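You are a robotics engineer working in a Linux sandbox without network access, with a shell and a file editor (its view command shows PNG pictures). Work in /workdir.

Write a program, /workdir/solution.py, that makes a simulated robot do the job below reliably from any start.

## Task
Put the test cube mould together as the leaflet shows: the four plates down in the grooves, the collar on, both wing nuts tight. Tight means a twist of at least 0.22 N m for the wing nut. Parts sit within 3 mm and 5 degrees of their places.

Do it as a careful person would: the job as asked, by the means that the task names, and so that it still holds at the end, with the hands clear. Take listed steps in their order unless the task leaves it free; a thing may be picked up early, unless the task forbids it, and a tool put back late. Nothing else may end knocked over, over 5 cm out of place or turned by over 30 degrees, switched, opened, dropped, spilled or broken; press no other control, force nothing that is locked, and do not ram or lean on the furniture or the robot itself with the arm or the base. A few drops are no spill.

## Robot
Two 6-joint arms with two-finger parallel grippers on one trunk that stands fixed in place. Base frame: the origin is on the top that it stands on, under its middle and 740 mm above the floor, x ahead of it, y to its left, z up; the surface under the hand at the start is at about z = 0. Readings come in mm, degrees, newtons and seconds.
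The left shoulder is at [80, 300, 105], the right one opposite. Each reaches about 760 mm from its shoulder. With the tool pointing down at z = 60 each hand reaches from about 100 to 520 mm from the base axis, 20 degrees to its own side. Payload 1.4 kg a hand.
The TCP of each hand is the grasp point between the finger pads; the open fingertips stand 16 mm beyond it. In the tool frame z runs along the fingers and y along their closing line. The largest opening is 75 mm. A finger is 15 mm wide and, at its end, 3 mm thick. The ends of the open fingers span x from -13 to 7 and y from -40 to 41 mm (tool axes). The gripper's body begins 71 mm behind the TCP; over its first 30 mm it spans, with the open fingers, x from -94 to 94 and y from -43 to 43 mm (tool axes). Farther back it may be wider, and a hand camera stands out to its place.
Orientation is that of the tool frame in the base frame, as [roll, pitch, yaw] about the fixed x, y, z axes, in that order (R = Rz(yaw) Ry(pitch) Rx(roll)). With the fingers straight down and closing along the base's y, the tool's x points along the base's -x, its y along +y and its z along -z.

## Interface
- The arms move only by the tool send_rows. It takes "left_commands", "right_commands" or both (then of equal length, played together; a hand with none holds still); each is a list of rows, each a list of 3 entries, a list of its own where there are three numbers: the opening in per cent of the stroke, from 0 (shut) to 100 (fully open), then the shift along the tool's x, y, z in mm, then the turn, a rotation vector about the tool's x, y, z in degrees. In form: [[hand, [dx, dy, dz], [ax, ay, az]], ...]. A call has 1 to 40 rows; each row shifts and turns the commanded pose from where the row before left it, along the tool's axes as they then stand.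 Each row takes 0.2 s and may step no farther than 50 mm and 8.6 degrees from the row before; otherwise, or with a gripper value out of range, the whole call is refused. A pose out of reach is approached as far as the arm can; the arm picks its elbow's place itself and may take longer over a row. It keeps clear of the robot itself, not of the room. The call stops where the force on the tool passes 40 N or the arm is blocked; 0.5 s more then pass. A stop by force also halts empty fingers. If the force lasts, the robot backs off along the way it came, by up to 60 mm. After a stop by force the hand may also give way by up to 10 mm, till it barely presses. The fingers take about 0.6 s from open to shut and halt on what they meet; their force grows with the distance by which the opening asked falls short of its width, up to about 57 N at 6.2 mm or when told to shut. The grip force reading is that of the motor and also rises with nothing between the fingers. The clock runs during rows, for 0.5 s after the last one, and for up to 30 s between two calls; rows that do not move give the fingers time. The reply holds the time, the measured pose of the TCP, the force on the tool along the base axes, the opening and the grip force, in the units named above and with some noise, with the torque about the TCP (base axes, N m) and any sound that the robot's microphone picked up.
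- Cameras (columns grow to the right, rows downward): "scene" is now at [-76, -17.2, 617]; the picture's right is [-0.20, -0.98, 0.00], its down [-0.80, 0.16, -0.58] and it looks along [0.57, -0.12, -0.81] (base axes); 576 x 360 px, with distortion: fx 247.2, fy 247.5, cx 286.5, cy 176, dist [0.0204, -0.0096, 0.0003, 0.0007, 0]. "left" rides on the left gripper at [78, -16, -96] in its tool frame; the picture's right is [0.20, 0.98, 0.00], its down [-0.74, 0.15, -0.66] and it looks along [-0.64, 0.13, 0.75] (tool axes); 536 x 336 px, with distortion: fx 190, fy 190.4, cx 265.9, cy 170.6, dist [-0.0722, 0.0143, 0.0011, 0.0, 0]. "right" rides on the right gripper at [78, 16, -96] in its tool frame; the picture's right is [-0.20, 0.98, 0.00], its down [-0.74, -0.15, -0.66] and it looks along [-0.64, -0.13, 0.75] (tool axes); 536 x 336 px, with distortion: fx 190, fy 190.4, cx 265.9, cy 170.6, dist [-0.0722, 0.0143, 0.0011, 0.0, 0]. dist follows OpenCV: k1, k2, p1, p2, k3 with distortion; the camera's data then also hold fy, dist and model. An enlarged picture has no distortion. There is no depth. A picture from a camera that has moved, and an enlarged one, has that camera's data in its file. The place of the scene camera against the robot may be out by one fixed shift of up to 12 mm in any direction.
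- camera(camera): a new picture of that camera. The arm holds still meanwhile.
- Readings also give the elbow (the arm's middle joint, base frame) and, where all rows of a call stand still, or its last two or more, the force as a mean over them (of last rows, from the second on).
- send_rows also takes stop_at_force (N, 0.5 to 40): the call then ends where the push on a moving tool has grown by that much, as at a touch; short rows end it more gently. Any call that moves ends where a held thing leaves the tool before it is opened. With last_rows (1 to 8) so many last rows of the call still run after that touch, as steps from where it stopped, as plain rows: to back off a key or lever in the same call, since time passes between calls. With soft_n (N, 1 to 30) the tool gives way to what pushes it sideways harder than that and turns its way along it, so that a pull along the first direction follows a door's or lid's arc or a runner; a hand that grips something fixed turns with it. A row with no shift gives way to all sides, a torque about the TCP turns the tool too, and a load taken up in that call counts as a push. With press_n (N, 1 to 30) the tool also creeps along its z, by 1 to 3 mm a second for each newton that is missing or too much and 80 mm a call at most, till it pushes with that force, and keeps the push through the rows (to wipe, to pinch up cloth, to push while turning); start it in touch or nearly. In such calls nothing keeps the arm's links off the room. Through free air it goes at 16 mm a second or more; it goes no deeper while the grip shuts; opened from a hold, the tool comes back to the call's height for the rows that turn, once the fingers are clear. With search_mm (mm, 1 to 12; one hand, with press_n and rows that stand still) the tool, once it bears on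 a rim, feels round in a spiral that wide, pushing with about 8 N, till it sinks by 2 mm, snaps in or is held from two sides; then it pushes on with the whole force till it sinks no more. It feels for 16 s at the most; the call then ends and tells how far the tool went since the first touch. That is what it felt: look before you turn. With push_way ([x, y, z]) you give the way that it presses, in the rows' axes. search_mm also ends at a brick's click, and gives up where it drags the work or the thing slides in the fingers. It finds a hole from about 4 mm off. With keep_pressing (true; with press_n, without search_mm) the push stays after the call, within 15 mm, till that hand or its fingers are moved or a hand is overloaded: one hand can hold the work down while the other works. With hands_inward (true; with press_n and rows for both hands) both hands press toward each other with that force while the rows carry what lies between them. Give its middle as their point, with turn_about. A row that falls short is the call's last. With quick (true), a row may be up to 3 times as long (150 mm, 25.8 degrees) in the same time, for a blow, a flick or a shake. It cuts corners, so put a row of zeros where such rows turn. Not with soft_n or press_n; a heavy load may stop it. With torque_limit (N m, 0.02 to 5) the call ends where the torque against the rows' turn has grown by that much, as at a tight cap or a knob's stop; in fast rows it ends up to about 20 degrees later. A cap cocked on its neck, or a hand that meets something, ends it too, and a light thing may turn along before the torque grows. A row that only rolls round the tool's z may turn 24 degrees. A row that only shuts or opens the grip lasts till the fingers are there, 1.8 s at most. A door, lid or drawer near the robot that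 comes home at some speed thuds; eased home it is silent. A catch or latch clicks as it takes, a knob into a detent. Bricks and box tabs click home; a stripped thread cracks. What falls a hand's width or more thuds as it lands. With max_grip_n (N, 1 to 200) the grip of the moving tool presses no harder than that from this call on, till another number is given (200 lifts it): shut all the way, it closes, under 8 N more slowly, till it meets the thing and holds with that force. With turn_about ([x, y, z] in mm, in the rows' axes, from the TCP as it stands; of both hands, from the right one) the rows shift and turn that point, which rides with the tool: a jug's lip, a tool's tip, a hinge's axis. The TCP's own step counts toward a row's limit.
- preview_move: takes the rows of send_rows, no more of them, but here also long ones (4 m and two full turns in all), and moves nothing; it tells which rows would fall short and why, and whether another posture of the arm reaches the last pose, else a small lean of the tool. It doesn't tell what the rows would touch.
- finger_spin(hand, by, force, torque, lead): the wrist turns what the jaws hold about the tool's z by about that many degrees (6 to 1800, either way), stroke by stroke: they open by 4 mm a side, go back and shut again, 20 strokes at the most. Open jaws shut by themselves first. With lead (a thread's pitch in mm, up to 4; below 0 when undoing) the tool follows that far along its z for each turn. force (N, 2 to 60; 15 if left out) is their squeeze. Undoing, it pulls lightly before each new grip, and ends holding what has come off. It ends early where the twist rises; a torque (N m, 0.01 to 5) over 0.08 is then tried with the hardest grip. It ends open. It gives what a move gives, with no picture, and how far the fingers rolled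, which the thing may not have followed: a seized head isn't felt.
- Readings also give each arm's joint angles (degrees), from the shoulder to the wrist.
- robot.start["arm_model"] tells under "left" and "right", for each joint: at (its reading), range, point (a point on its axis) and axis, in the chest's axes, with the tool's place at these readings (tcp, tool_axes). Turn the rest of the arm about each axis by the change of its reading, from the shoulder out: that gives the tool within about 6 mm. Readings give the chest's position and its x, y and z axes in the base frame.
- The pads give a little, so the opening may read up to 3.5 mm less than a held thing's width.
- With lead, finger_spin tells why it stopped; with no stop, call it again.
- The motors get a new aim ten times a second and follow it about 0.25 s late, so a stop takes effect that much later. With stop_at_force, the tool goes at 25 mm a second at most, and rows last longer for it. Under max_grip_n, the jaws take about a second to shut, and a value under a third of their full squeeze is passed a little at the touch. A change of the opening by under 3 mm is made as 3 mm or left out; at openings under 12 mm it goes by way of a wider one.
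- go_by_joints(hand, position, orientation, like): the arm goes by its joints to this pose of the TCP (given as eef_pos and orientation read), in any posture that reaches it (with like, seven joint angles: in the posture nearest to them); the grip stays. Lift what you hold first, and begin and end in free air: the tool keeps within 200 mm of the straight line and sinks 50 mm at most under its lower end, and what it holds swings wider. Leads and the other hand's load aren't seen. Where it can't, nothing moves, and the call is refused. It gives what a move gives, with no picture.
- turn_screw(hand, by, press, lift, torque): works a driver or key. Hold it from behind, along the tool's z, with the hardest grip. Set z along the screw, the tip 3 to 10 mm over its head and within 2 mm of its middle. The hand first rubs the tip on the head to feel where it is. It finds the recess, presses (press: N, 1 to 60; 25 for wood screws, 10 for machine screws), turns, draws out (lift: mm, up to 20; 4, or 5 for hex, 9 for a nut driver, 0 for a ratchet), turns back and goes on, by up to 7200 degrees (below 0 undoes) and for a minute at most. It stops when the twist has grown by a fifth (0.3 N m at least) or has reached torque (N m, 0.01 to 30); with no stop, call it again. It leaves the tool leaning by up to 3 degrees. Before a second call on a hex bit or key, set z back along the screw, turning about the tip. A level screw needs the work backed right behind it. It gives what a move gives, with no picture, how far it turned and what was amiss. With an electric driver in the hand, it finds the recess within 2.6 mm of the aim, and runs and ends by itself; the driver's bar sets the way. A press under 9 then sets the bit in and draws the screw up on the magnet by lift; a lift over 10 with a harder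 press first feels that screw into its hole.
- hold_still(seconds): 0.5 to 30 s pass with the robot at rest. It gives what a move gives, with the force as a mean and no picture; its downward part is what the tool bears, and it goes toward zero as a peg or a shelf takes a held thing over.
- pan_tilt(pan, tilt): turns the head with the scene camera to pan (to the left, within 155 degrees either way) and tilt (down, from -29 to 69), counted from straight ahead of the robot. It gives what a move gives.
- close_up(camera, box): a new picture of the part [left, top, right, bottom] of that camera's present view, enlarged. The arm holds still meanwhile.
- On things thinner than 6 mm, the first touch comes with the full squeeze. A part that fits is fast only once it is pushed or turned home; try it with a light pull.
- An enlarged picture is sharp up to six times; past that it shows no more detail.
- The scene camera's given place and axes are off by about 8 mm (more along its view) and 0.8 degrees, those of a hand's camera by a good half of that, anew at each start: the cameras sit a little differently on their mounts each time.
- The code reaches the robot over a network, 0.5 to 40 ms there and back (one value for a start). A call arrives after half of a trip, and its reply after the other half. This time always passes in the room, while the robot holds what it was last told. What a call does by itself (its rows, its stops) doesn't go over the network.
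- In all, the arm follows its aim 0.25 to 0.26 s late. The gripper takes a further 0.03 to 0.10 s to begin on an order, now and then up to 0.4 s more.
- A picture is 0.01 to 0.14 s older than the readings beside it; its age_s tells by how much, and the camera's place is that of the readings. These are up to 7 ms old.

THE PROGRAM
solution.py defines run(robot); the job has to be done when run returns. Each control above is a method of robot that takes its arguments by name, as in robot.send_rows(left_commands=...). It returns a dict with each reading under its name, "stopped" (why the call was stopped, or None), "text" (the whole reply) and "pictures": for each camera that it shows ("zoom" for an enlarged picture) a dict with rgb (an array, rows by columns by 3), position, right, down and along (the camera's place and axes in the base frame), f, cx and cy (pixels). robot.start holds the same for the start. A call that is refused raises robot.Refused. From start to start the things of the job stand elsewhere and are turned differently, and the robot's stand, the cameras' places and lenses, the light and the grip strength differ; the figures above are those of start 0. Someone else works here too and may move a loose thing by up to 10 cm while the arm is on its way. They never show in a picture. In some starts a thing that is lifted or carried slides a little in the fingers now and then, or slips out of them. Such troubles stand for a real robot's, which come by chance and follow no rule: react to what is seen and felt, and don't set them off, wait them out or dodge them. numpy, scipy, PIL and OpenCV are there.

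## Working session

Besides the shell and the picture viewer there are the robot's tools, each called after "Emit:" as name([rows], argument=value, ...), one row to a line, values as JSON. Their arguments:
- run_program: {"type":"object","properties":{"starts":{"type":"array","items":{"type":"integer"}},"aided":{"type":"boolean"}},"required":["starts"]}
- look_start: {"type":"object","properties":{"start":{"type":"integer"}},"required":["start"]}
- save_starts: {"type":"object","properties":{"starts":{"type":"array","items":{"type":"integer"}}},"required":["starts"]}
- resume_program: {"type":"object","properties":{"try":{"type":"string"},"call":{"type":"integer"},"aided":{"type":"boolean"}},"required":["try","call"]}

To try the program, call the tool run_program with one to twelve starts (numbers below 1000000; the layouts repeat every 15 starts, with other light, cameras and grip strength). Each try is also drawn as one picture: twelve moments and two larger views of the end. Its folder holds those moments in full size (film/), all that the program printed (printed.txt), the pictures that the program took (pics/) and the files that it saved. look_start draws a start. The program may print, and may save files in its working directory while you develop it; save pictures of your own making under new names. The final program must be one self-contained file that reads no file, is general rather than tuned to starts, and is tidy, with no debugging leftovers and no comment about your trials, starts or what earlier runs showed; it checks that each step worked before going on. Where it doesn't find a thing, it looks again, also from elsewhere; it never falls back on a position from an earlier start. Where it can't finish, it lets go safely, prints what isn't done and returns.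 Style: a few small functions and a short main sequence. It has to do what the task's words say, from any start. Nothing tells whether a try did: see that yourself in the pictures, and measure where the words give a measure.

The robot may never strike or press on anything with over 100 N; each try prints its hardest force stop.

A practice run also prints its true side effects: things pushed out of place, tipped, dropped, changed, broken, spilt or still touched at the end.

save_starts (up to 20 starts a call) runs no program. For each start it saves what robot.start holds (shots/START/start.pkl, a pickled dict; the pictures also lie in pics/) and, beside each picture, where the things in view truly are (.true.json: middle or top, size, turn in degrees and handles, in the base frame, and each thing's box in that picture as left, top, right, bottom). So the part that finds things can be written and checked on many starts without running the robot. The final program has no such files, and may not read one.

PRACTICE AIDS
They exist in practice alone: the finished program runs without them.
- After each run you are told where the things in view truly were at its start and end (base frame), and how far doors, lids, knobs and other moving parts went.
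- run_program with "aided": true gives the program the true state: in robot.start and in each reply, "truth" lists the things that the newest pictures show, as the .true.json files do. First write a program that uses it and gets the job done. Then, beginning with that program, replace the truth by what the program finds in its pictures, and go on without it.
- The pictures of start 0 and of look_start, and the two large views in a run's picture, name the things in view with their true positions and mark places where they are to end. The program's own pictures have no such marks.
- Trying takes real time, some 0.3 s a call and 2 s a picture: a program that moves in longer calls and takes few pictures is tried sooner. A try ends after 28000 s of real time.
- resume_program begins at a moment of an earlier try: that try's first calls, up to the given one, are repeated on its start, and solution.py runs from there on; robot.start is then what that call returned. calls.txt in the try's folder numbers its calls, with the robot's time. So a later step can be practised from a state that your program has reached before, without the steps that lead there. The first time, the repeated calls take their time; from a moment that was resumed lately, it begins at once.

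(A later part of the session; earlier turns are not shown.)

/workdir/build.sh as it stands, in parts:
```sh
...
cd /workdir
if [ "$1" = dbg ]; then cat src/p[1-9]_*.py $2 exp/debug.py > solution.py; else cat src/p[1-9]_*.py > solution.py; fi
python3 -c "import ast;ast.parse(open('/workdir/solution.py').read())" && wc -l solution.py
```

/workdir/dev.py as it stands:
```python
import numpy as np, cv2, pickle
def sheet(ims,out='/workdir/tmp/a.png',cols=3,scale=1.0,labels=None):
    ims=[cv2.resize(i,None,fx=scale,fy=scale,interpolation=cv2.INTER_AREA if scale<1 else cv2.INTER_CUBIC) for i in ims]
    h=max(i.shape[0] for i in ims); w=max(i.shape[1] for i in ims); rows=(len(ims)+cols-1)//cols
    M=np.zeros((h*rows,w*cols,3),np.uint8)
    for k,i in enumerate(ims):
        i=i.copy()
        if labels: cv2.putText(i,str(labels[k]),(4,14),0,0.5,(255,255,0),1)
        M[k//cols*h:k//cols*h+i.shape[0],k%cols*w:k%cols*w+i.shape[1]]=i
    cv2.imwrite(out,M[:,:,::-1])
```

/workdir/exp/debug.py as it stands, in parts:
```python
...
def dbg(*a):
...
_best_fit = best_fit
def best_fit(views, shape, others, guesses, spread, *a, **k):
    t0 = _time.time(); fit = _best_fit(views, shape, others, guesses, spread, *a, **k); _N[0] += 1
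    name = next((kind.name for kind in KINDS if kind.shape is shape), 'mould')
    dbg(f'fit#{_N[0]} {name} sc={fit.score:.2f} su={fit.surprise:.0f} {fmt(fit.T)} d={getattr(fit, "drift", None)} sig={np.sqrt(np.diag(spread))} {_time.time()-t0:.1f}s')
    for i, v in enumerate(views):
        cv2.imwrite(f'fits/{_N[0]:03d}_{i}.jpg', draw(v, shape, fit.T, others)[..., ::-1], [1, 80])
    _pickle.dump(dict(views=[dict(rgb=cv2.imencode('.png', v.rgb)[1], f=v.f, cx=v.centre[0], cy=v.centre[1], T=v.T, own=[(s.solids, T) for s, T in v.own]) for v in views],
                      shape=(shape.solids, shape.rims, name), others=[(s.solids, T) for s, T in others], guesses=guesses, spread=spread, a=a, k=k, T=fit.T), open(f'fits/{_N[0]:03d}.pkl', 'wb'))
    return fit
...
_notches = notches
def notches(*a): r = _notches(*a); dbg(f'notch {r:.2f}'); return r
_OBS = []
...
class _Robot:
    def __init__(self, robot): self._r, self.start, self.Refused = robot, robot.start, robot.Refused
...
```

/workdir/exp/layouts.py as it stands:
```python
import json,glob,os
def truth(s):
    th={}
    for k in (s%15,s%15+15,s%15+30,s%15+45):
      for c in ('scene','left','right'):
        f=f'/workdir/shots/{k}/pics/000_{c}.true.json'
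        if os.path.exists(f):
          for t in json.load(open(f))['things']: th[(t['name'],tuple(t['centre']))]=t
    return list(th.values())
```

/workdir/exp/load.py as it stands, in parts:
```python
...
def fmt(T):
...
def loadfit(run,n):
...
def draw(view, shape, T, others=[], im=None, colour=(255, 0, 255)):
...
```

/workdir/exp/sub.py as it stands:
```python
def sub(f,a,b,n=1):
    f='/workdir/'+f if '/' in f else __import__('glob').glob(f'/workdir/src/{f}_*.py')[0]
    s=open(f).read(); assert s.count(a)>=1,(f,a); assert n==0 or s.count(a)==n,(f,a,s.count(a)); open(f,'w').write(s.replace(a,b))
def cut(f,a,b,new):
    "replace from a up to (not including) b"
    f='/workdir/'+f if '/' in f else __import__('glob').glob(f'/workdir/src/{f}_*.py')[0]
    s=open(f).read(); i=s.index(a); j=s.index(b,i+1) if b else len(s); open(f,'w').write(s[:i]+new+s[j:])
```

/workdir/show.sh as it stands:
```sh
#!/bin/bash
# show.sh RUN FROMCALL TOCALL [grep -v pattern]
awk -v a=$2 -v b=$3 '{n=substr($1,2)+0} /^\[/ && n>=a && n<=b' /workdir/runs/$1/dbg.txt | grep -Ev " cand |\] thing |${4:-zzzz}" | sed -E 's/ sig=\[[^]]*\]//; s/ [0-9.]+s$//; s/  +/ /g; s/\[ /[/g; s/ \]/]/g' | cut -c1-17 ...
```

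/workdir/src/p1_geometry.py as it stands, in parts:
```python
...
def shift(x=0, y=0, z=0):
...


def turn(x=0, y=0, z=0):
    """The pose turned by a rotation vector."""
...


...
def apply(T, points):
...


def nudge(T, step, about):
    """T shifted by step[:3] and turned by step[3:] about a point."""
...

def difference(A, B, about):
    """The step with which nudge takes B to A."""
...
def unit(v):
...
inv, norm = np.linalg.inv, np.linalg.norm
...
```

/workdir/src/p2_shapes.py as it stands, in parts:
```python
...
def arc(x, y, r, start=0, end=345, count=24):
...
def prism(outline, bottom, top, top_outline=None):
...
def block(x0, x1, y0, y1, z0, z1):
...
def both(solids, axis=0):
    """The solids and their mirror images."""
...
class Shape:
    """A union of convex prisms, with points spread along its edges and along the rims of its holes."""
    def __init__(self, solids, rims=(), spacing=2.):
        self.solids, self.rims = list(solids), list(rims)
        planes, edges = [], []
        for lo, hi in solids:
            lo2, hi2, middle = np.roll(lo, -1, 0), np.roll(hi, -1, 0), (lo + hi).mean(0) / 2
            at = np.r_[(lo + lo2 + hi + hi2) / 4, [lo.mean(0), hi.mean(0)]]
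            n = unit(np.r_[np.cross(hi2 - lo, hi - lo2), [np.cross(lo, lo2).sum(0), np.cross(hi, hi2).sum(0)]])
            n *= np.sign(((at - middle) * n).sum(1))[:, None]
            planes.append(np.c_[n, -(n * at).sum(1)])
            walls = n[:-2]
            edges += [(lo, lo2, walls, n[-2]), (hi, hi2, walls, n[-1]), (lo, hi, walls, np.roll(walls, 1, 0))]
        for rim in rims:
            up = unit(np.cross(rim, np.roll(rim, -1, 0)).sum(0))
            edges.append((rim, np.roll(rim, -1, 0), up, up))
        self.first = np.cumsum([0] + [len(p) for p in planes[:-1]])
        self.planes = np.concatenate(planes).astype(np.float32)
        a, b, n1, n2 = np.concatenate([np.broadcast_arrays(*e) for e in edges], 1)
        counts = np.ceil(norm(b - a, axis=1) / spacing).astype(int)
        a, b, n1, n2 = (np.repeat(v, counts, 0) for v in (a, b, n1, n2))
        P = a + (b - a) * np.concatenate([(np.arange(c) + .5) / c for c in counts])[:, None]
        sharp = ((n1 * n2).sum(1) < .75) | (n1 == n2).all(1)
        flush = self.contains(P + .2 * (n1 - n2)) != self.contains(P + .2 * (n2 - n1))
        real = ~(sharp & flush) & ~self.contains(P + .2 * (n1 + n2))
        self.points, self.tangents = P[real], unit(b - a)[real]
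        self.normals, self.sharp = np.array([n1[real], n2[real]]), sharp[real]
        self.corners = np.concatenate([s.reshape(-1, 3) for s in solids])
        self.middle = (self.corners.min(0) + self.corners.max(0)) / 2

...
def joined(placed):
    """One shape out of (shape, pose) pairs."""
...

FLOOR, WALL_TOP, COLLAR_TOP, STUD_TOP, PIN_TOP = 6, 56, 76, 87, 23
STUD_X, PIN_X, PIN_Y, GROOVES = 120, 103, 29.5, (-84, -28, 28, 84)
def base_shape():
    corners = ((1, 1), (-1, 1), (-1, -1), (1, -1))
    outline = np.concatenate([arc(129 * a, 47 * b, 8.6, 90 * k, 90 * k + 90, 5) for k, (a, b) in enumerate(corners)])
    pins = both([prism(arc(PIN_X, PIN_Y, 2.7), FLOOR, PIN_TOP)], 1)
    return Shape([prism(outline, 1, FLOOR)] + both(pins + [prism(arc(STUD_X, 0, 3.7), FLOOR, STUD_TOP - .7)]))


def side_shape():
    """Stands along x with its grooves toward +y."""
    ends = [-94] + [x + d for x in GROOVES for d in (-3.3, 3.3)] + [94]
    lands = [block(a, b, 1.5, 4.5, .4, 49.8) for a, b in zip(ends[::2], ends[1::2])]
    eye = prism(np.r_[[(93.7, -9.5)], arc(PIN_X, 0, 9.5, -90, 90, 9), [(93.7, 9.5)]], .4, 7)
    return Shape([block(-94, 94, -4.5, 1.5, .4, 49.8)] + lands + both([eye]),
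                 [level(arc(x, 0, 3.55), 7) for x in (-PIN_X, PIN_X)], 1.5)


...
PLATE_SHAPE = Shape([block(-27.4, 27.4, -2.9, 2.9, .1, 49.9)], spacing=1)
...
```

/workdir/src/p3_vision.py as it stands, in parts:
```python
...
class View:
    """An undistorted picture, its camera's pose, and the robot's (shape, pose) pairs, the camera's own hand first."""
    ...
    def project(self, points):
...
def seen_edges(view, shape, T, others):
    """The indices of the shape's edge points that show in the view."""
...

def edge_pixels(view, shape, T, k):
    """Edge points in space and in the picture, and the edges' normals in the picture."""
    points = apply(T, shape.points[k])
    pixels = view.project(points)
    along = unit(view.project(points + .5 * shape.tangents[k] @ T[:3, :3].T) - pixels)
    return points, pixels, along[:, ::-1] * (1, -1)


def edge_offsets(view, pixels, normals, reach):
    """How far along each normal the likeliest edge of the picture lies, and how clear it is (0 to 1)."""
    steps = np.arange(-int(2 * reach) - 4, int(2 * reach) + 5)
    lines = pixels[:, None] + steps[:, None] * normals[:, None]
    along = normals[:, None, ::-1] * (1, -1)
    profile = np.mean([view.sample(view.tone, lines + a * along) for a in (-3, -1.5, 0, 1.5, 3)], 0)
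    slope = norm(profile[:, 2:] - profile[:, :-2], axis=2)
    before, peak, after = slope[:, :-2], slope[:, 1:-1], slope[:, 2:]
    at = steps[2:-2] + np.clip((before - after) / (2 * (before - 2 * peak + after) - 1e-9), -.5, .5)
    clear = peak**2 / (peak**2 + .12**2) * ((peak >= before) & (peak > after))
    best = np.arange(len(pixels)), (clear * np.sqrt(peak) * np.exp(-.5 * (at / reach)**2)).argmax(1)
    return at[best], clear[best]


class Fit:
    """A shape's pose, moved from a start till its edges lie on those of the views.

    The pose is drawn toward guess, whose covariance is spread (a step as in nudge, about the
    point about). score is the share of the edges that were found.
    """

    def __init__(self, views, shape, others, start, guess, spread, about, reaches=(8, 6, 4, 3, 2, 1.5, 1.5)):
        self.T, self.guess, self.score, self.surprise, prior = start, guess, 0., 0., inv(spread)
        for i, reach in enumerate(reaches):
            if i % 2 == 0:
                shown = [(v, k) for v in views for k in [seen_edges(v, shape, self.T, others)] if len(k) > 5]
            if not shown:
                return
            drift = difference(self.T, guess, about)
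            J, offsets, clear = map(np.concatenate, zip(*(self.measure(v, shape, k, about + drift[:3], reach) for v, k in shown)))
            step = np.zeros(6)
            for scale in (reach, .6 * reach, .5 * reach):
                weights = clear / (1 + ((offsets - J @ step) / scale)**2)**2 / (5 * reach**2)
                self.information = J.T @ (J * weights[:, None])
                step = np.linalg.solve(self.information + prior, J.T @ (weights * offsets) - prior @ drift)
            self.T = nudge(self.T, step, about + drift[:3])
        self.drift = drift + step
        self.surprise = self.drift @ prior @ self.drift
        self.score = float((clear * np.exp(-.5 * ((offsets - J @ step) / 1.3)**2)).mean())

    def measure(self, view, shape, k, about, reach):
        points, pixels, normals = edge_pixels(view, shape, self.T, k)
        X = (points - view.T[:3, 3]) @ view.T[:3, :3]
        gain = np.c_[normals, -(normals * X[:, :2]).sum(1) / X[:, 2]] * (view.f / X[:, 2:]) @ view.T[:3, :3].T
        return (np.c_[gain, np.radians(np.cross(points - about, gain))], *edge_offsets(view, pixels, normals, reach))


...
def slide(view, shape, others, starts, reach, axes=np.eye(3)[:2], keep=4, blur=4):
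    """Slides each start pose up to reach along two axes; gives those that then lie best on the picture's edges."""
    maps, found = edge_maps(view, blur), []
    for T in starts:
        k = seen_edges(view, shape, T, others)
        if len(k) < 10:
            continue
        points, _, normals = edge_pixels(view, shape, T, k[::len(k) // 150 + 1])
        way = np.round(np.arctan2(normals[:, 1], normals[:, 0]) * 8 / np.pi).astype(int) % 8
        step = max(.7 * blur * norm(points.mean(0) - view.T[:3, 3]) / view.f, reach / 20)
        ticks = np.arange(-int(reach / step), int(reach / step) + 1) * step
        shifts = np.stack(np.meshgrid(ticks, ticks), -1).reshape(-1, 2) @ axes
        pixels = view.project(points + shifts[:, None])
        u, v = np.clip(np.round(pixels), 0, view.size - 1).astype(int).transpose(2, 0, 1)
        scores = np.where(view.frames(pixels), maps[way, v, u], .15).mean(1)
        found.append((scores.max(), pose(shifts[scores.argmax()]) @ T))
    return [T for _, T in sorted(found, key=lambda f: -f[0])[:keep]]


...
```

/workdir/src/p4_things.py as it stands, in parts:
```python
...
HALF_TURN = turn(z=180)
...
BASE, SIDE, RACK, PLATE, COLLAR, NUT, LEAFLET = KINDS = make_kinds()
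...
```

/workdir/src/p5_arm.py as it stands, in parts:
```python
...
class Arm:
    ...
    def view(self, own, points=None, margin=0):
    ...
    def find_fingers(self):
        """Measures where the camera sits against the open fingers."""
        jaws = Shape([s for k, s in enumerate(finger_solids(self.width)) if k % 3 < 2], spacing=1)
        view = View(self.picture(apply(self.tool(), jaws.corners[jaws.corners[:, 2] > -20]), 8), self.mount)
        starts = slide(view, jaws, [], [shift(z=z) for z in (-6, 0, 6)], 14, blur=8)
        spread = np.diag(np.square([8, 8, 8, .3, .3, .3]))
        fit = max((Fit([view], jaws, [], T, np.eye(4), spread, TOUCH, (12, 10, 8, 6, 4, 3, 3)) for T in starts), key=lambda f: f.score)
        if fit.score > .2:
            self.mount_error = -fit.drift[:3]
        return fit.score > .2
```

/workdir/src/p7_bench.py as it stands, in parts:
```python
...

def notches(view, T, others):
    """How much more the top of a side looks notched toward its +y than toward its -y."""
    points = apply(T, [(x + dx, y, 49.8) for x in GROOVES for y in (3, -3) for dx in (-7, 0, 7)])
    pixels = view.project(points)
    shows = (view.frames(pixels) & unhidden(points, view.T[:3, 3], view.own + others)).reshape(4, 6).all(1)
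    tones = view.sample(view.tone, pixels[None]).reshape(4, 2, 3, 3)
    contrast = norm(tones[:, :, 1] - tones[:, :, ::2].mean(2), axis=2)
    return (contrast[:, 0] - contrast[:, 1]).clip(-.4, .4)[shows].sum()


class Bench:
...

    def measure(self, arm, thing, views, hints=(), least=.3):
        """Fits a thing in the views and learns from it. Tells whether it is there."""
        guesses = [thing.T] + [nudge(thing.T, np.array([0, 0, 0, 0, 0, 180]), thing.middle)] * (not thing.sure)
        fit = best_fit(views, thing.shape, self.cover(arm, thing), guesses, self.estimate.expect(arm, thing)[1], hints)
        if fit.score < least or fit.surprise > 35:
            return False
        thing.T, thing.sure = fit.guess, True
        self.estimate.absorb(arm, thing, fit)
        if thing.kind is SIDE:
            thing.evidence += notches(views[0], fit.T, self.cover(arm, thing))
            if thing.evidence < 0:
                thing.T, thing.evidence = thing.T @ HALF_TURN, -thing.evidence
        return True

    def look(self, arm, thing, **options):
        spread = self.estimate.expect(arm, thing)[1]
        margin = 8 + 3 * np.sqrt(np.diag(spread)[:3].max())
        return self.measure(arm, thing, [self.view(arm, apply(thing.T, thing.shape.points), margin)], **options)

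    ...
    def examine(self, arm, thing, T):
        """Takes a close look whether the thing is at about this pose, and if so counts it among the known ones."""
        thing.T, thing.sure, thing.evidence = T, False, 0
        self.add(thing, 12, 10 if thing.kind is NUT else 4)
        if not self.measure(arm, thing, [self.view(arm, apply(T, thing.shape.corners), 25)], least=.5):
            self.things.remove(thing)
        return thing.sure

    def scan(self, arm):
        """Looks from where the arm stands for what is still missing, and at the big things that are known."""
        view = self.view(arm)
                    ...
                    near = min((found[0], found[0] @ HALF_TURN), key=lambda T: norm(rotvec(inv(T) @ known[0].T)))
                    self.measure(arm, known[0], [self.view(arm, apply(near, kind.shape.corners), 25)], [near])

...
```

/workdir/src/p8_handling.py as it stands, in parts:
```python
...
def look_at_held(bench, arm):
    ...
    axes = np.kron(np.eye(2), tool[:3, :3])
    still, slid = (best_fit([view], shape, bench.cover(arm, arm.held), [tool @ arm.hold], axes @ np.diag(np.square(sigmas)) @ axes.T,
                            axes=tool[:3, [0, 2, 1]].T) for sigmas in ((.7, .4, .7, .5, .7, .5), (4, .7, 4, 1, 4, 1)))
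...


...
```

View /workdir/tmp/a.png

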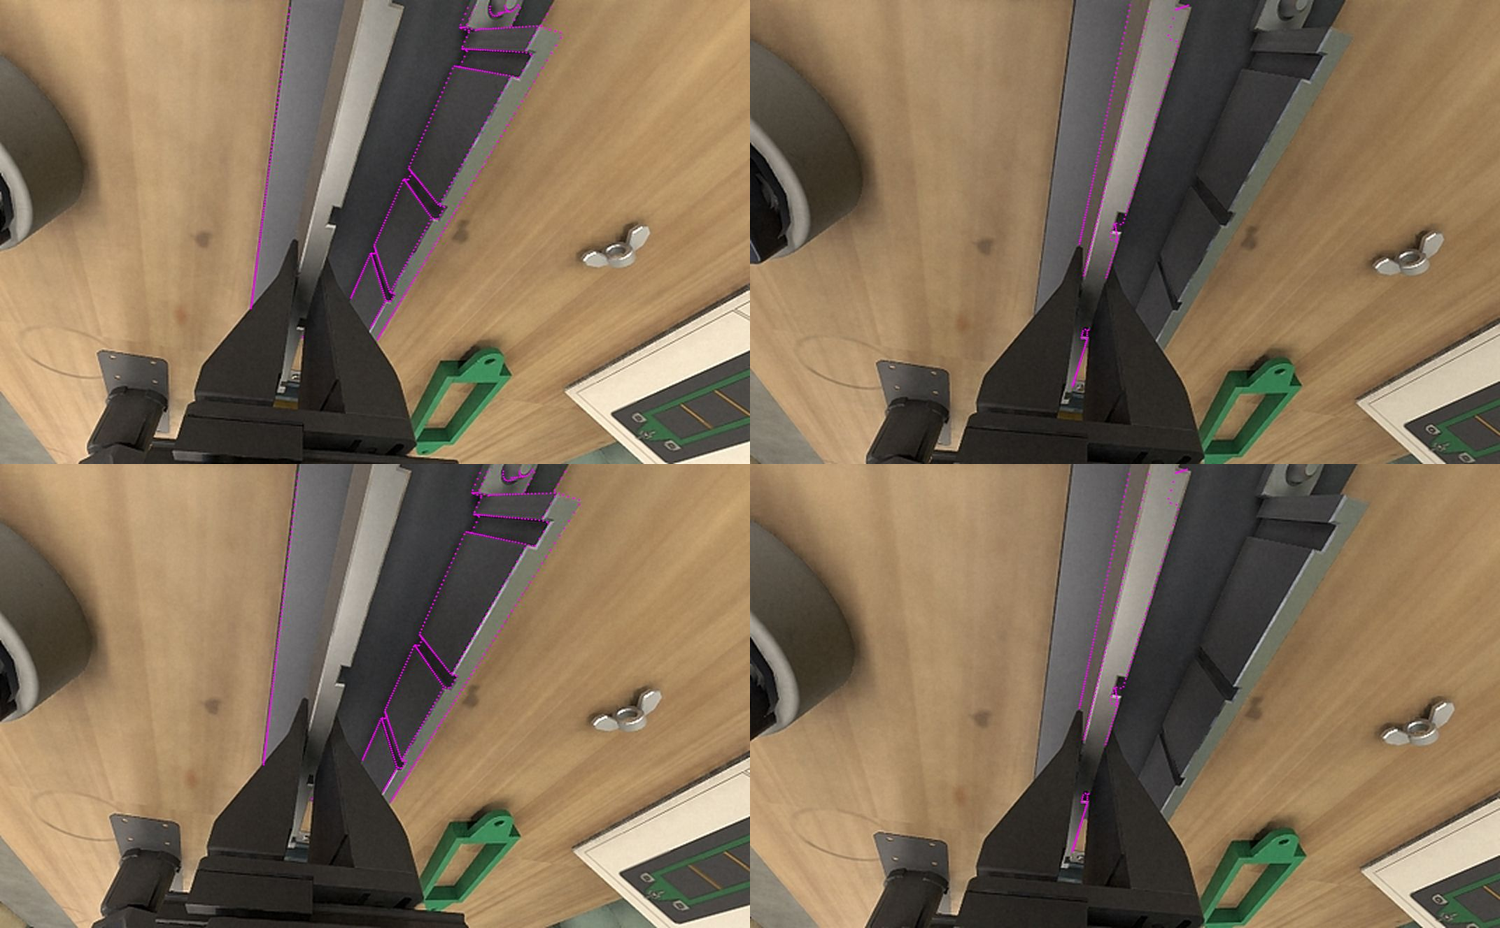

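```bash
cd /workdir; cat > exp/b3.py <<'E'
exec(open('exp/load.py').read())
ims=[]
for n in (32,33,34,35,38,39):
    d=loadfit('013_start4',n); v=d['views'][0]
    im=draw(v,d['shape'],d['T'],d['others'])
    print(n,d['name'],fmt(d['T']),v.f, np.sqrt(np.diag(d['spread'])))
    ims.append(im[:, 400:720])
sheet(ims,'tmp/a.png',6,1)
E
python3 - < exp/b3.py;  ./show.sh 013_start4 84 96 | head -60
```

```text
32 side (212.0,361.5,-0.9|0.2,0.1,87.9) 303.2 [2.63 2.69 1.62 0.44 0.49 0.47]
33 side (212.9,361.2,-0.6|-0.0,0.1,87.4) 242.0 [1.35 1.24 1.3  0.38 0.36 0.26]
34 side (214.1,363.8,37.0|-0.3,-0.4,87.0) 206.5 [0.4 0.7 0.7 0.7 0.5 0.5]
35 side (213.9,365.0,35.1|-0.2,-1.6,87.1) 206.5 [0.73 3.99 4.   4.   1.02 1.  ]
38 side (184.7,17.1,36.2|-0.1,-0.1,-84.3) 207.2 [0.4 0.7 0.7 0.7 0.5 0.5]
39 side (184.5,18.1,37.5|0.0,1.1,-84.1) 207.2 [0.8  3.98 4.   3.98 1.07 1.  ]
[84 t132] fit#31 side sc=0.69 su=1 (245.9,24.8,6.4|0.2,0.2,95.9) d=[1.7 0.6 0.3 -0. 0.1 0.3]
[84 t132] notch 1.60
[84 t132] plan side at [213.3 361.7 25.1] relays=False: cost 0.0 left grasp 0 -> 0
[85 t133] grip left 31 -> 30.8 force 0.0
[87 t144] swing left n=2 to [-19.7 -24.3 122. 82.2 90. 67.1] miss [-0.3 -0.4 -0.2 1. 0.3 -0.6]
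[88 t144] fit#32 side sc=0.64 su=6 (212.0,361.5,-0.9|0.2,0.1,87.9) d=[-1.3 -0.1 -1. -0.1 0.2 1.1]
[88 t144] notch 1.17
[89 t148] swing left n=1 to [-34.6 -18. 129.6 68.4 90. 52.6] miss [0.3 -0.1 -0.1 0.1 0.4 0.5]
[90 t148] fit#33 side sc=0.77 su=1 (212.9,361.2,-0.6|-0.0,0.1,87.4) d=[0.1 -0.1 -0.6 -0. -0. 0.2]
[90 t148] notch 1.01
[91 t149] line left {'stop_at_force': 25} miss [0. 0.4 0.1 0. 0.2 0.] F=[0.9 1.1 1.] w=30.8 
[91 t149] settle left (212.9,362.9,71.0|180.0,-0.0,-92.8) miss [0. 0.4 0.1 0. 0.2 0.]
[92 t151] line left {'stop_at_force': 22} miss [0.1 0.4 0.5 0.1 0.1 -0.1] F=[-0.3 -0.2 2.] w=30.8 
[92 t151] settle left (212.9,362.9,42.0|180.0,-0.0,-92.8) miss [0.1 0.4 0.5 0.1 0.1 -0.1]
[93 t152] grip left 0 -> 8.8 force 58.0
[94 t155] line left miss [1. 2.2 -2. 0.6 -0.1 -0.1] F=[0. -0.1 -8.8] w=8.8 
[95 t155] fit#34 side sc=0.71 su=0 (214.1,363.8,37.0|-0.3,-0.4,87.0) d=[-0.1 0. 0. -0.1 -0.2 -0.1]
[95 t155] fit#35 side sc=0.76 su=0 (213.9,365.0,35.1|-0.2,-1.6,87.1) d=[-0.2 0.7 -1.9 1.1 -0.1 0.]
[95 t155] held moved [-0.6 0.2 1.9 0.1 -1.1 -0.] w 8.8
```

View /workdir/tmp/a.png

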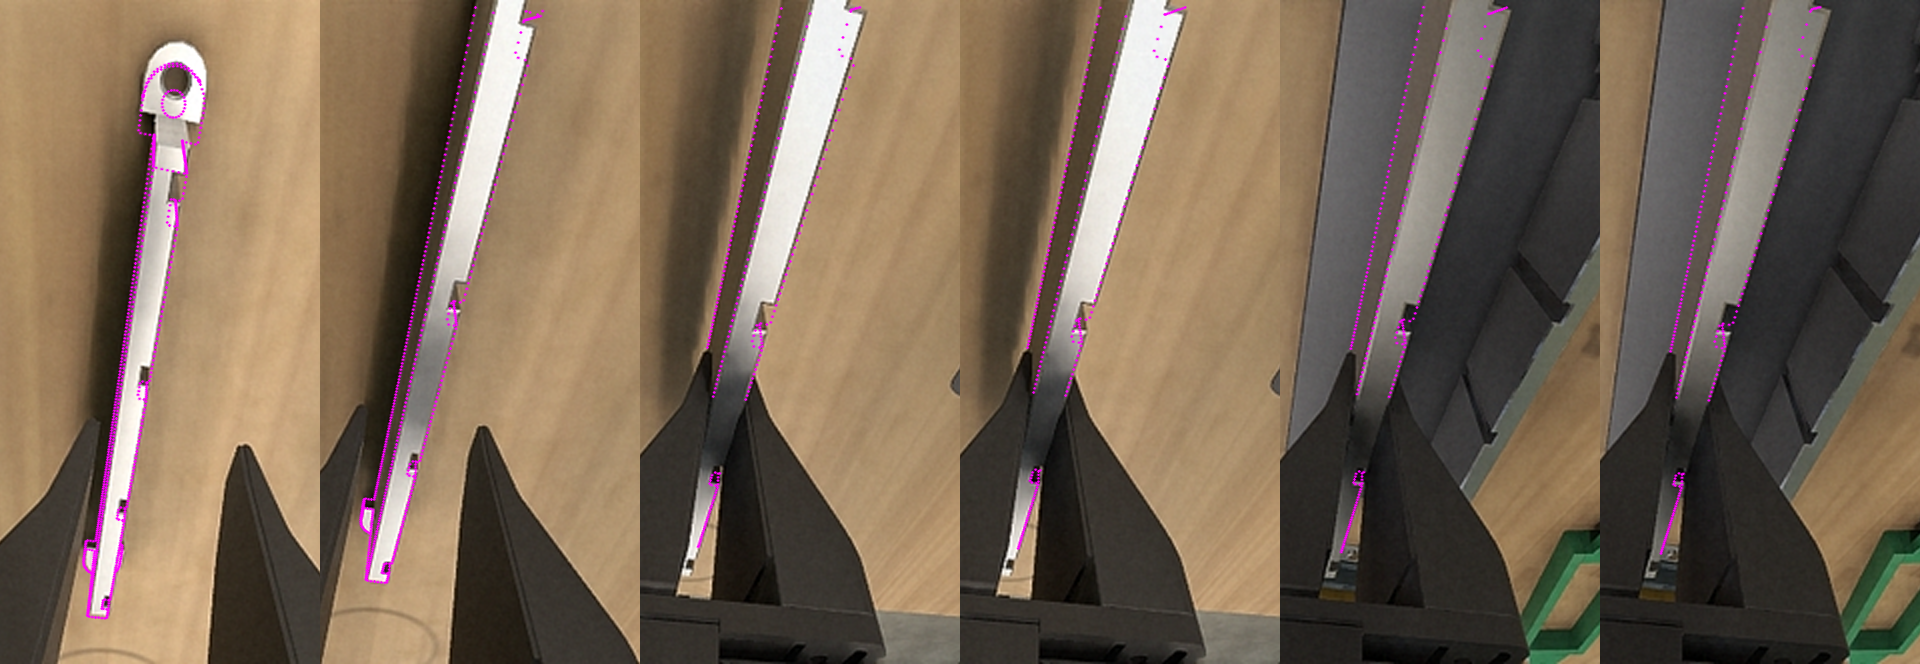

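```bash
cd /workdir
python3 - <<'E'
exec(open('exp/sub.py').read())
sub('p2','= 6, 56, 76, 87, 23','= 8, 58, 78, 87, 25')
sub('p2','pins = both([prism(arc(PIN_X, PIN_Y, 2.7), FLOOR, PIN_TOP)], 1)','pins = both([prism(arc(PIN_X, PIN_Y, 2.9), FLOOR, PIN_TOP - .4, arc(PIN_X, PIN_Y, 1.8))], 1)')
sub('p2','Shape([prism(outline, 1, FLOOR)]','Shape([prism(outline, 1.2, FLOOR)]')
sub('p2','STUD_TOP - .7','STUD_TOP - .4')
E
cat > exp/b4.py <<'E'
exec(open('exp/load.py').read())
import re
L=[int(m.group(1)) for m in re.finditer(r'fit#(\d+) (mould) sc=0\.[5-9]',open('runs/013_start4/dbg.txt').read())]
L=[n for n in L if 48<=n<=55 or n in(63,80,97,106,121,138)]
P=dict(t=8,t0=1.2,sr=3.7,sh=86.6,sx=120,py=29.5,W=55.6,Lx=137.6,L=94,gw=3.3,gd=3,T=4.5,H=49.8,pitch=56,eh=7,er=9.5)
def shape(p):
    corners = ((1, 1), (-1, 1), (-1, -1), (1, -1))
    outline = np.concatenate([arc((p['Lx']-8.6) * a, (p['W']-8.6) * b, 8.6, 90 * k, 90 * k + 90, 5) for k, (a, b) in enumerate(corners)])
    pins = both([prism(arc(PIN_X, PIN_Y, 2.9), FLOOR, PIN_TOP - .4, arc(PIN_X, PIN_Y, 1.8))], 1)
    B=[prism(outline, p['t0'], p['t'])] + both(pins + [prism(arc(p['sx'], 0, p['sr']), p['t'], p['sh'])])
    ends = [-p['L']] + [x*p['pitch'] + d for x in (-1.5,-.5,.5,1.5) for d in (-p['gw'], p['gw'])] + [p['L']]
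    lands = [block(a, b, p['T']-p['gd'], p['T'], .4, p['H']) for a, b in zip(ends[::2], ends[1::2])]
    eye = prism(np.r_[[(p['L']-.3, -p['er'])], arc(PIN_X, 0, p['er'], -90, 90, 9), [(p['L']-.3, p['er'])]], .4, p['eh'])
    S=[block(-p['L'], p['L'], -p['T'], p['T']-p['gd'], .4, p['H'])] + lands + both([eye])
    return Shape(B+[apply(T,s) for T in (shift(0,-p['py'],8),shift(0,p['py'],8)@HALF_TURN) for s in S],spacing=1.5)
items=[loadfit('013_start4',n) for n in L]
for d in items: d['T']=d['T']@shift(z=-2); d['others']+= [(Shape(d['shape'].solids[21:],spacing=99),d['T']@shift(z=2))] if len(d['shape'].solids)>23 else []
print(len(items),[len(d['shape'].solids) for d in items])
sp=np.diag(np.square([5,5,5,3,3,3]))
def score(p,upd=False):
    S=shape(p); tot=0
    for d in items:
        f=Fit(d['views'],S,d['others'],d['T'],d['T'],sp,d['T'][:3,3],(3,2,1.5,1.5) if upd else (1.5,1.5))
        if upd: d['T']=f.T
        tot+=f.score
    return tot/len(items)
score(P,True)
for rep in range(2):
  for k,st in (('py',.25),('T',.15),('gd',.2),('gw',.15),('pitch',.1),('L',.3),('H',.4),('eh',.4),('er',.25),('sh',.5),('sr',.2),('sx',.3),('t0',.6),('W',.3),('Lx',.3)):
    v=P[k]+st*np.arange(-3,4); s=np.array([score({**P,k:x}) for x in v]); P[k]=round(v[s.argmax()],2)
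    if rep: print(k,P[k],st,((s-s.max())*1000).round(),round(s.max(),3))
    score(P,True)
sheet([draw(d['views'][0],shape(P),d['T'],d['others']) for d in items[1:2]],'tmp/a.png',1,1.4)
E
time python3 - < exp/b4.py
```

```text
10 [23, 23, 23, 23, 24, 24, 24, 25, 26, 26]
py 29.25 0.25 [-63. -29.  -7.   0. -12. -37. -67.] 0.699
T 4.5 0.15 [-39. -19.  -6.   0.  -4. -17. -36.] 0.699
gd 2.8 0.2 [-3. -1. -0.  0. -0. -1. -2.] 0.699
gw 3.3 0.15 [-9. -5. -1.  0. -1. -4. -8.] 0.699
pitch 56.0 0.1 [-6. -3. -1.  0. -1. -2. -4.] 0.699
L 94.0 0.3 [-18.  -9.  -3.   0.  -1.  -6. -14.] 0.699
H 49.8 0.4 [-23. -11.  -4.   0.  -1.  -8. -18.] 0.699
eh 8.2 0.4 [-7. -4. -1.  0. -2. -4. -8.] 0.699
er 9.5 0.25 [-14.  -7.  -2.   0.  -3.  -8. -17.] 0.699
sh 87.1 0.5 [-5. -3. -1.  0. -2. -5. -8.] 0.699
sr 3.9 0.2 [-16.  -7.  -0.   0.  -7. -18. -31.] 0.699
sx 120.0 0.3 [-22. -11.  -3.   0.  -2.  -8. -17.] 0.699
t0 2.4 0.6 [-23. -16. -10.  -5.  -1.   0.  -0.] 0.704
W 56.2 0.3 [-28. -23. -11.  -1.   0.  -9. -42.] 0.705
Lx 137.6 0.3 [-10.  -3.  -0.   0.  -3. -10. -19.] 0.705
real	1m29.728s
user	2m52.401s
sys	0m2.830s
```

```bash
cd /workdir; python3 - <<'E'
exec(open('exp/sub.py').read())
sub('p2','47 * b, 8.6','47.2 * b, 8.6')
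sub('p2','prism(outline, 1.2, FLOOR)','prism(outline, 1.8, FLOOR)')
sub('p2','arc(STUD_X, 0, 3.7), FLOOR, STUD_TOP - .4','arc(STUD_X, 0, 3.8), FLOOR, STUD_TOP')
sub('p2','[(93.7, 9.5)]], .4, 7)','[(93.7, 9.5)]], .4, 8)')
sub('p2','arc(x, 0, 3.55), 7)','arc(x, 0, 3.55), 8)')
E
cat > exp/pert.py <<'E'
# perturbation test: python3 - < exp/pert.py ; reference = best of a wide multi-start
exec(open('exp/load.py').read())
import re
def remould(d):
    if d['name']=='mould':
        s=d['shape'].solids; n=len(s); placed=[(BASE.shape,np.eye(4))]
        for k in range(7,min(n,23),8):
            y=s[k][...,1].mean(); placed.append((SIDE.shape,shift(0,-PIN_Y,8) if y<0 else shift(0,PIN_Y,8)@HALF_TURN))
        for k in range(23,n): placed.append((PLATE_SHAPE,shift(s[k][...,0].mean(),0,8)@turn(z=90)))
        d['shape']=joined(placed)
    return d
items=[]
for run in ('013_start4','011_start0','012_start0','013_start2'):
    for m in re.finditer(r'fit#(\d+) (\w+) sc=0\.([4-9])',open(f'runs/{run}/dbg.txt').read()):
        n=int(m.group(1))
        if not os.path.exists(f'runs/{run}/fits/{n:03d}.pkl'): continue
        d=remould(loadfit(run,n)); d['id']=(run,n)
        if 'axes' in d['k'] and np.diag(d['spread'])[:3].max()<2: continue
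        if d['name']=='leaflet': continue
        items.append(d)
cnt={}; keep=[]
for d in items:
    key=(d['name'],'axes' in d['k'],d['id'][0]); cnt[key]=cnt.get(key,0)+1
    if cnt[key]<=4 or cnt[key]%5==0 or d['name']=='side' and cnt[key]<9: keep.append(d)
print(len(keep),cnt)
pickle.dump([dict(d,views=[dict(rgb=v.rgb,f=v.f,cx=v.centre[0],cy=v.centre[1],T=v.T,own=[(s.solids,T) for s,T in v.own]) for v in d['views']],others=[(s.solids,T) for s,T in d['others']],shape=(d['shape'].solids,d['shape'].rims,d['name'])) for d in keep],open('tmp/pert.pkl','wb'))
E
python3 - < exp/pert.py; ls -la tmp/pert.pkl
```

```text
100 {('base', False, '013_start4'): 7, ('side', False, '013_start4'): 10, ('nut', False, '013_start4'): 2, ('collar', False, '013_start4'): 5, ('rack', False, '013_start4'): 1, ('side', True, '013_start4'): 7, ('mould', False, '013_start4'): 30, ('plate', False, '013_start4'): 20, ('plate', True, '013_start4'): 27, ('collar', True, '013_start4'): 2, ('base', False, '011_start0'): 3, ('side', False, '011_start0'): 4, ('nut', False, '011_start0'): 2, ('collar', False, '011_start0'): 2, ('rack', False, '011_start0'): 1, ('side', True, '011_start0'): 1, ('base', False, '012_start0'): 6, ('side', False, '012_start0'): 8, ('nut', False, '012_start0'): 2, ('collar', False, '012_start0'): 2, ('rack', False, '012_start0'): 1, ('side', True, '012_start0'): 2, ('base', False, '013_start2'): 3, ('collar', False, '013_start2'): 1, ('side', False, '013_start2'): 2, ('nut', False, '013_start2'): 2, ('rack', False, '013_start2'): 1}
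-rw-r--r-- 1 agent agent 55971082 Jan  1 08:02 tmp/pert.pkl
```

```bash
cd /workdir; python3 - <<'E'
exec(open('exp/sub.py').read())
cut('p3','def edge_pixels','def edge_offsets','''def edge_pixels(view, shape, T, k):
    """Edge points in space and in the picture, the edges' normals in the picture, and how much edge each point stands for."""
    points = apply(T, shape.points[k])
    pixels = view.project(points)
    along = view.project(points + shape.tangents[k] @ T[:3, :3].T) - pixels
    return points, pixels, unit(along)[:, ::-1] * (1, -1), np.minimum(norm(along, axis=1) / 2.5, 1)


def balanced(shape, k, lengths):
    """Weights for edge points that keep the long edges of a part from drowning out those across it."""
    lengthwise = (np.abs(shape.tangents[k, 0]) > .9 * norm(shape.tangents[k], axis=1)).astype(int)
    weights = lengths / np.sqrt(np.bincount(lengthwise, lengths)[lengthwise] + 5)
    return weights / weights.sum()


''')
sub('p2','self.points, self.tangents = P[real], unit(b - a)[real]','self.points, self.tangents = P[real], ((b - a) / np.repeat(counts, counts)[:, None])[real]')
sub('p3','J, offsets, clear = map(np.concatenate, zip(*(self.measure(v, shape, k, about + drift[:3], reach) for v, k in shown)))',
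 'J, lengths, offsets, clear = self.measure(view, shape, k, about + drift[:3], reach)')
sub('p3','def __init__(self, views, shape,','def __init__(self, view, shape,')
sub('p3',"till its edges lie on those of the views.","till its edges lie on those of the view.")
sub('p3','''                shown = [(v, k) for v in views for k in [seen_edges(v, shape, self.T, others)] if len(k) > 5]
            if not shown:
''','''                k = seen_edges(view, shape, self.T, others)
            if len(k) < 6:
''')
sub('p3','weights = clear / (1 + ((offsets - J @ step) / scale)**2)**2 / (5 * reach**2)','weights = lengths * clear / (1 + ((offsets - J @ step) / scale)**2)**2 / (3 * reach**2)')
sub('p3','self.score = float((clear * np.exp(-.5 * ((offsets - J @ step) / 1.3)**2)).mean())','self.score = balanced(shape, k, lengths) @ (clear * np.exp(-.5 * ((offsets - J @ step) / 1.3)**2))')
sub('p3','points, pixels, normals = edge_pixels(view, shape, self.T, k)','points, pixels, normals, lengths = edge_pixels(view, shape, self.T, k)')
sub('p3','np.radians(np.cross(points - about, gain))], *edge_offsets','np.radians(np.cross(points - about, gain))], lengths, *edge_offsets')
sub('p3','''        points, _, normals = edge_pixels(view, shape, T, k[::len(k) // 150 + 1])
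''','''        k = k[::len(k) // 200 + 1]
        points, _, normals, lengths = edge_pixels(view, shape, T, k)
''')
sub('p3','maps[way, v, u], .15).mean(1)','maps[way, v, u], .15) @ balanced(shape, k, lengths)')
sub('p5','Fit([view], jaws','Fit(view, jaws')
cut('p7','def best_fit','def notches','''def best_fit(view, shape, others, guesses, spread, hints=(), axes=np.eye(3)):
    """The best fit of a shape near any of the guesses; it is searched along the first two axes and about the third."""
    about = apply(guesses[0], shape.middle)
    sigmas = np.sqrt(np.r_[np.diag(axes @ spread[:3, :3] @ axes.T), axes[2] @ spread[3:, 3:] @ axes[2]])
    step = np.degrees(4 / norm(shape.corners - shape.middle, axis=1).max())
    turns = np.arange(-int(2.5 * sigmas[3] / step), int(2.5 * sigmas[3] / step) + 1) * step
    depths = np.outer((-1, 0, 1) if sigmas[2] > 5 else (0,), unit(about - view.T[:3, 3]) * sigmas[2])

    def merit(fit):
        return fit.score - .002 * fit.surprise

    fits = []
    for guess in guesses:
        starts = [nudge(T, np.r_[depth, angle * axes[2]], apply(T, shape.middle))
                  for T in hints or [guess] for depth in depths for angle in turns[::len(turns) // 16 + 1]]
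        starts = slide(view, shape, others, starts, np.clip(4 * sigmas[:2].max(), 8, 45), axes[:2], 3)
        best = max((Fit(view, shape, others, T, guess, spread, about) for T in [guess] + starts), key=merit)
        fits += [best] + [Fit(view, shape, others, best.T @ shift(x), guess, spread, about, (4, 3, 2, 1.5, 1.5))
                          for x in (-9, -6, -3, 3, 6, 9)]
    return max(fits, key=merit)


''')
sub('p7','def measure(self, arm, thing, views, hints','def measure(self, arm, thing, view, hints')
sub('p7','fit = best_fit(views, thing','fit = best_fit(view, thing')
sub('p7','notches(views[0],','notches(view,')
sub('p7','[self.view(arm, apply(thing.T, thing.shape.points), margin)]','self.view(arm, apply(thing.T, thing.shape.points), margin)')
sub('p7','[self.view(arm, apply(T, thing.shape.corners), 25)]','self.view(arm, apply(T, thing.shape.corners), 25)')
sub('p7','[self.view(arm, apply(near, kind.shape.corners), 25)]','self.view(arm, apply(near, kind.shape.corners), 25)')
sub('p8','best_fit([view], shape','best_fit(view, shape')
sub('exp/debug.py','''def best_fit(views, shape, others, guesses, spread, *a, **k):
    t0 = _time.time(); fit = _best_fit(views, shape''','''def best_fit(view, shape, others, guesses, spread, *a, **k):
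    views = [view]; t0 = _time.time(); fit = _best_fit(view, shape''')
E
cat > exp/pert2.py <<'E'
exec(open('exp/load.py').read())
items=pickle.load(open('tmp/pert.pkl','rb'))
rng=np.random.default_rng(0); mk=lambda L:[(Shape(s,spacing=99),T) for s,T in L]
ims=[];t0=time.time();nb=0
for d in items:
    v=d['views'][0]; v=View(v,v['T'],mk(v['own'])); oth=mk(d['others']); name=d['shape'][2]
    S=next((k.shape for k in KINDS if k.name==name),None) or Shape(*d['shape'][:2])
    g=d['T']@shift(z=-2*(name in('base','mould'))); mid=apply(g,S.middle); res=[]
    sp=d['spread']
    for i in range(5):
        e=rng.multivariate_normal(np.zeros(6),sp)*(1.3 if i else 0); G=nudge(g,e,mid)
        if i>=3 and np.diag(sp)[:3].max()>3: G=g@shift((-6,6)[i-3])
        f=best_fit(v,S,oth,[G],sp,**d['k']); res.append(f)
    b=max(res,key=lambda f:f.score)
    k=seen_edges(v,S,b.T,oth); px=lambda T:v.project(apply(T,S.points[k]))
    err=[np.percentile(norm(px(f.T)-px(b.T),axis=1),90) for f in res]
    bad=max(err)>2.5; nb+=sum(e>2.5 for e in err)
    moved=difference(b.T,g,mid)
    if bad or norm(moved[:3])>3: 
        print(d['id'],name,'held' if 'axes' in d['k'] else '','sc',np.array([f.score for f in res]),'err',np.round(err,1),'moved',moved[:3].round(1)); ims.append(draw(v,S,b.T,oth))
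print(nb,'bad of',5*len(items),time.time()-t0)
sheet(ims[:12],'tmp/a.png',3,.55)
E
python3 - < exp/pert2.py
```

```text
('013_start4', 1) base  sc [0.83 0.82 0.2  0.83 0.83] err [  0.    0.1 231.3   0.1   0.2] moved [-0.5 -1.2 -1.6]
('013_start4', 2) side  sc [0.74 0.69 0.7  0.75 0.78] err [0.1 2.5 1.3 0.1 0. ] moved [0.  0.  0.2]
('013_start4', 8) base  sc [0.85 0.85 0.83 0.85 0.85] err [0.6 0.8 4.5 0.  1.5] moved [-0.5  0.4 -0.4]
('013_start4', 11) collar  sc [0.9  0.85 0.9  0.74 0.72] err [0.  0.7 0.3 3.4 3.9] moved [-0.  0. -0.]
('013_start4', 13) side  sc [0.32 0.33 0.19 0.32 0.32] err [ 4.9  0.  17.4  7.1 17.6] moved [ 0.1  3.5 -2.2]
('013_start4', 14) side  sc [0.31 0.31 0.27 0.3  0.32] err [ 4.  13.4 35.7 13.   0. ] moved [ 1.2 -7.5 -0. ]
('013_start4', 15) base  sc [0.74 0.74 0.78 0.75 0.73] err [0.8 1.  0.  0.6 1.4] moved [-1.1  4.9  1.9]
('013_start4', 16) side  sc [0.73 0.74 0.75 0.73 0.73] err [1.9 4.3 0.  1.8 2. ] moved [-0.2 -1.6  2.8]
('013_start4', 17) side  sc [0.77 0.75 0.72 0.75 0.76] err [0.  2.  2.8 2.7 1.1] moved [-0.  -0.  -0.1]
('013_start4', 18) side  sc [0.75 0.7  0.7  0.71 0.67] err [0.  1.3 2.7 1.4 5. ] moved [-0.   0.   0.1]
('013_start4', 20) side held sc [0.72 0.56 0.67 0.69 0.73] err [ 3.3 10.9  7.3  6.6  0. ] moved [-0.1  0.  -0.2]
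('013_start4', 21) base  sc [0.68 0.67 0.56 0.55 0.7 ] err [ 4.   4.3  5.2 21.5  0. ] moved [0.2 1.7 1.4]
('013_start4', 24) side held sc [0.69 0.54 0.63 0.69 0.69] err [ 0.  40.2  3.8  0.3  0.6] moved [-0.   0.1  0.2]
('013_start4', 27) side held sc [0.69 0.67 0.59 0.69 0.69] err [ 0.3  1.5 17.4  0.   0.6] moved [-0.  -0.   0.2]
('013_start4', 30) side held sc [0.69 0.61 0.68 0.69 0.69] err [0.2 5.1 0.9 0.  0.6] moved [-0.  -0.   0.2]
('013_start4', 31) side  sc [0.63 0.64 0.65 0.57 0.55] err [ 2.2  2.6  0.  17.9 16.3] moved [-0.3  0.4  1.2]
('013_start4', 32) side  sc [0.79 0.8  0.57 0.79 0.68] err [ 1.8  0.  11.6  2.5 12.7] moved [-0.6 -5.2 -3.8]
('013_start4', 35) side held sc [0.79 0.79 0.7  0.76 0.66] err [ 5.8  0.  26.   2.8 24.6] moved [-0.7 -3.3 -3.7]
('013_start4', 39) side held sc [0.65 0.48 0.69 0.75 0.57] err [14.7 51.2  6.4  0.  27.8] moved [-0.8  5.6  1.6]
('013_start4', 42) side held sc [0.64 0.58 0.66 0.73 0.55] err [13.  23.5  4.   0.  27.5] moved [-0.8  5.5  1.7]
('013_start4', 43) side  sc [0.77 0.76 0.65 0.68 0.71] err [ 0.   0.7  0.8 20.4 11. ] moved [ 0.1 -1.4  0.1]
('013_start4', 45) plate  sc [0.79 0.77 0.77 0.51 0.47] err [ 0.   3.   0.5 12.3 15.5] moved [-0.  -0.1 -0. ]
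('013_start4', 47) plate held sc [0.82 0.76 0.77 0.81 0.82] err [0.  4.3 3.7 0.7 0.7] moved [-0.1 -0.  -0.2]
('013_start4', 51) plate held sc [0.8  0.76 0.77 0.8  0.78] err [0.  7.3 4.7 0.9 1.1] moved [-0.  -0.  -0.1]
('013_start4', 54) plate held sc [0.82 0.63 0.43 0.82 0.8 ] err [ 0.   9.1 23.5  0.4  1.2] moved [ 0.1 -0.  -0.1]
('013_start4', 57) plate held sc [0.82 0.52 0.77 0.81 0.8 ] err [ 0.  14.4  7.7  0.4  1.1] moved [ 0.  -0.  -0.1]
('013_start4', 58) plate  sc [0.82 0.71 0.7  0.67 0.79] err [ 0.   8.2  6.5 15.5 15.6] moved [0.  0.  0.1]
('013_start4', 59) plate  sc [0.8  0.8  0.67 0.8  0.79] err [0.5 0.  3.  0.6 0.8] moved [-0.3 -0.1  0.7]
('013_start4', 60) plate  sc [0.76 0.71 0.69 0.65 0.74] err [0.  1.3 4.6 3.1 0.8] moved [-0. -0. -0.]
('013_start4', 62) plate held sc [0.81 0.74 0.78 0.79 0.81] err [0.4 6.1 2.6 2.6 0. ] moved [-1.1  0.1  1.2]
('013_start4', 79) plate held sc [0.83 0.7  0.69 0.81 0.83] err [ 1.1 11.2 10.5  2.6  0. ] moved [-0.  -0.5  0.6]
('013_start4', 96) plate held sc [0.77 0.76 0.67 0.77 0.76] err [ 1.2  3.3 10.1  0.   3.8] moved [-0.4  1.4 -2.2]
('013_start4', 101) plate  sc [0.85 0.29 0.78 0.67 0.77] err [ 0.  27.1 11.5 14.7 17.1] moved [0.6 0.1 0.2]
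('013_start4', 116) plate held sc [0.7  0.54 0.69 0.69 0.7 ] err [2.8 4.2 5.4 3.2 0. ] moved [-0.4  0.5  0.5]
('013_start4', 142) plate  sc [0.87 0.8  0.69 0.79 0.72] err [ 0.   6.6  5.2 13.7 12.9] moved [ 0.  -0.   0.1]
('011_start0', 10) collar  sc [0.76 0.78 0.77 0.76 0.76] err [0.7 0.  0.7 0.6 0.7] moved [ 1.7 -1.8 -2.5]
('011_start0', 13) base  sc [0.82 0.77 0.76 0.82 0.82] err [0.  2.5 1.3 0.3 0.3] moved [ 0.1  0.1 -0.1]
('011_start0', 16) side  sc [0.64 0.59 0.64 0.58 0.71] err [14.7 19.7 14.5 29.   0. ] moved [-0.9  7.   0.8]
('011_start0', 17) side  sc [0.55 0.55 0.57 0.51 0.58] err [14.6 11.  11.5 27.6  0. ] moved [-0.9  6.   0.2]
('011_start0', 18) side held sc [0.51 0.47 0.55 0.44 0.6 ] err [20.5 19.5  5.5 31.4  0. ] moved [-0.9  6.3  0.1]
('012_start0', 1) base  sc [0.74 0.61 0.74 0.74 0.74] err [0.  4.4 0.5 0.1 0. ] moved [-0.1 -0.5 -0.8]
('012_start0', 6) nut  sc [0.62 0.62 0.56 0.62 0.62] err [0.  0.3 2.9 0.  0. ] moved [-0.2  0.2  0.4]
('012_start0', 16) side  sc [0.61 0.62 0.56 0.65 0.56] err [12.   6.2 21.9  0.  24.3] moved [-0.5  4.6  0.8]
('012_start0', 17) side  sc [0.61 0.59 0.51 0.56 0.64] err [12.8 17.4 20.8 27.5  0. ] moved [-0.7  5.7  0.6]
('012_start0', 18) side  sc [0.56 0.5  0.55 0.63 0.61] err [2.8 2.2 3.2 0.  3.4] moved [0.3 0.9 1.6]
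('012_start0', 19) side  sc [0.54 0.51 0.5  0.55 0.52] err [ 8.3 13.  14.6  0.  11.5] moved [-0.4  3.1 -0.2]
('012_start0', 20) side held sc [0.5  0.4  0.46 0.44 0.58] err [20.  18.6 17.7 31.9  0. ] moved [-0.9  6.1  0.4]
('012_start0', 21) base  sc [0.68 0.68 0.65 0.65 0.56] err [ 2.8  0.   2.9  3.4 11.2] moved [0.7 2.5 3.4]
('012_start0', 22) base  sc [0.76 0.34 0.62 0.65 0.64] err [ 0.   6.3  7.3 11.6 11.2] moved [-1.1  0.3  2.8]
('012_start0', 24) side held sc [0.55 0.57 0.49 0.45 0.65] err [20.1 16.3 27.9 37.   0. ] moved [-6.9  0.1  0.3]
('012_start0', 25) side  sc [0.53 0.53 0.52 0.49 0.61] err [15.5 15.8 16.2 28.8  0. ] moved [-6.4 -1.  -0.2]
('012_start0', 26) side  sc [0.5  0.51 0.48 0.51 0.49] err [4.5 2.9 8.5 0.  2.6] moved [-1.5 -0.2 -0.5]
('013_start2', 1) base  sc [0.79 0.77 0.77 0.79 0.79] err [0.  1.1 0.7 0.1 0. ] moved [  4.   -8.9 -10.2]
('013_start2', 2) collar  sc [0.65 0.68 0.63 0.65 0.65] err [0.8 0.  1.5 0.8 0.8] moved [-0.  -3.5 -3.1]
('013_start2', 3) side  sc [0.52 0.59 0.48 0.52 0.52] err [1.9 0.  3.8 1.5 1.7] moved [ 0.   0.4 -2.8]
('013_start2', 4) nut  sc [0.63 0.68 0.67 0.63 0.64] err [0.5 0.  0.4 0.5 0.8] moved [-0.4 -0.5 -3.5]
('013_start2', 9) base  sc [0.77 0.76 0.18 0.77 0.77] err [  0.    0.3 307.8   0.    0. ] moved [ 0.1  0.7 -1. ]
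('013_start2', 17) rack  sc [0.52 0.57 0.46 0.52 0.52] err [ 9.1  0.  10.2  9.1  9.1] moved [-0.3  2.1 -6.3]
('013_start2', 26) nut  sc [0.6  0.6  0.59 0.6  0.6 ] err [0.4 0.  0.4 0.4 0.5] moved [-0.4 -2.6  2.8]
149 bad of 500 206.74134349822998
```

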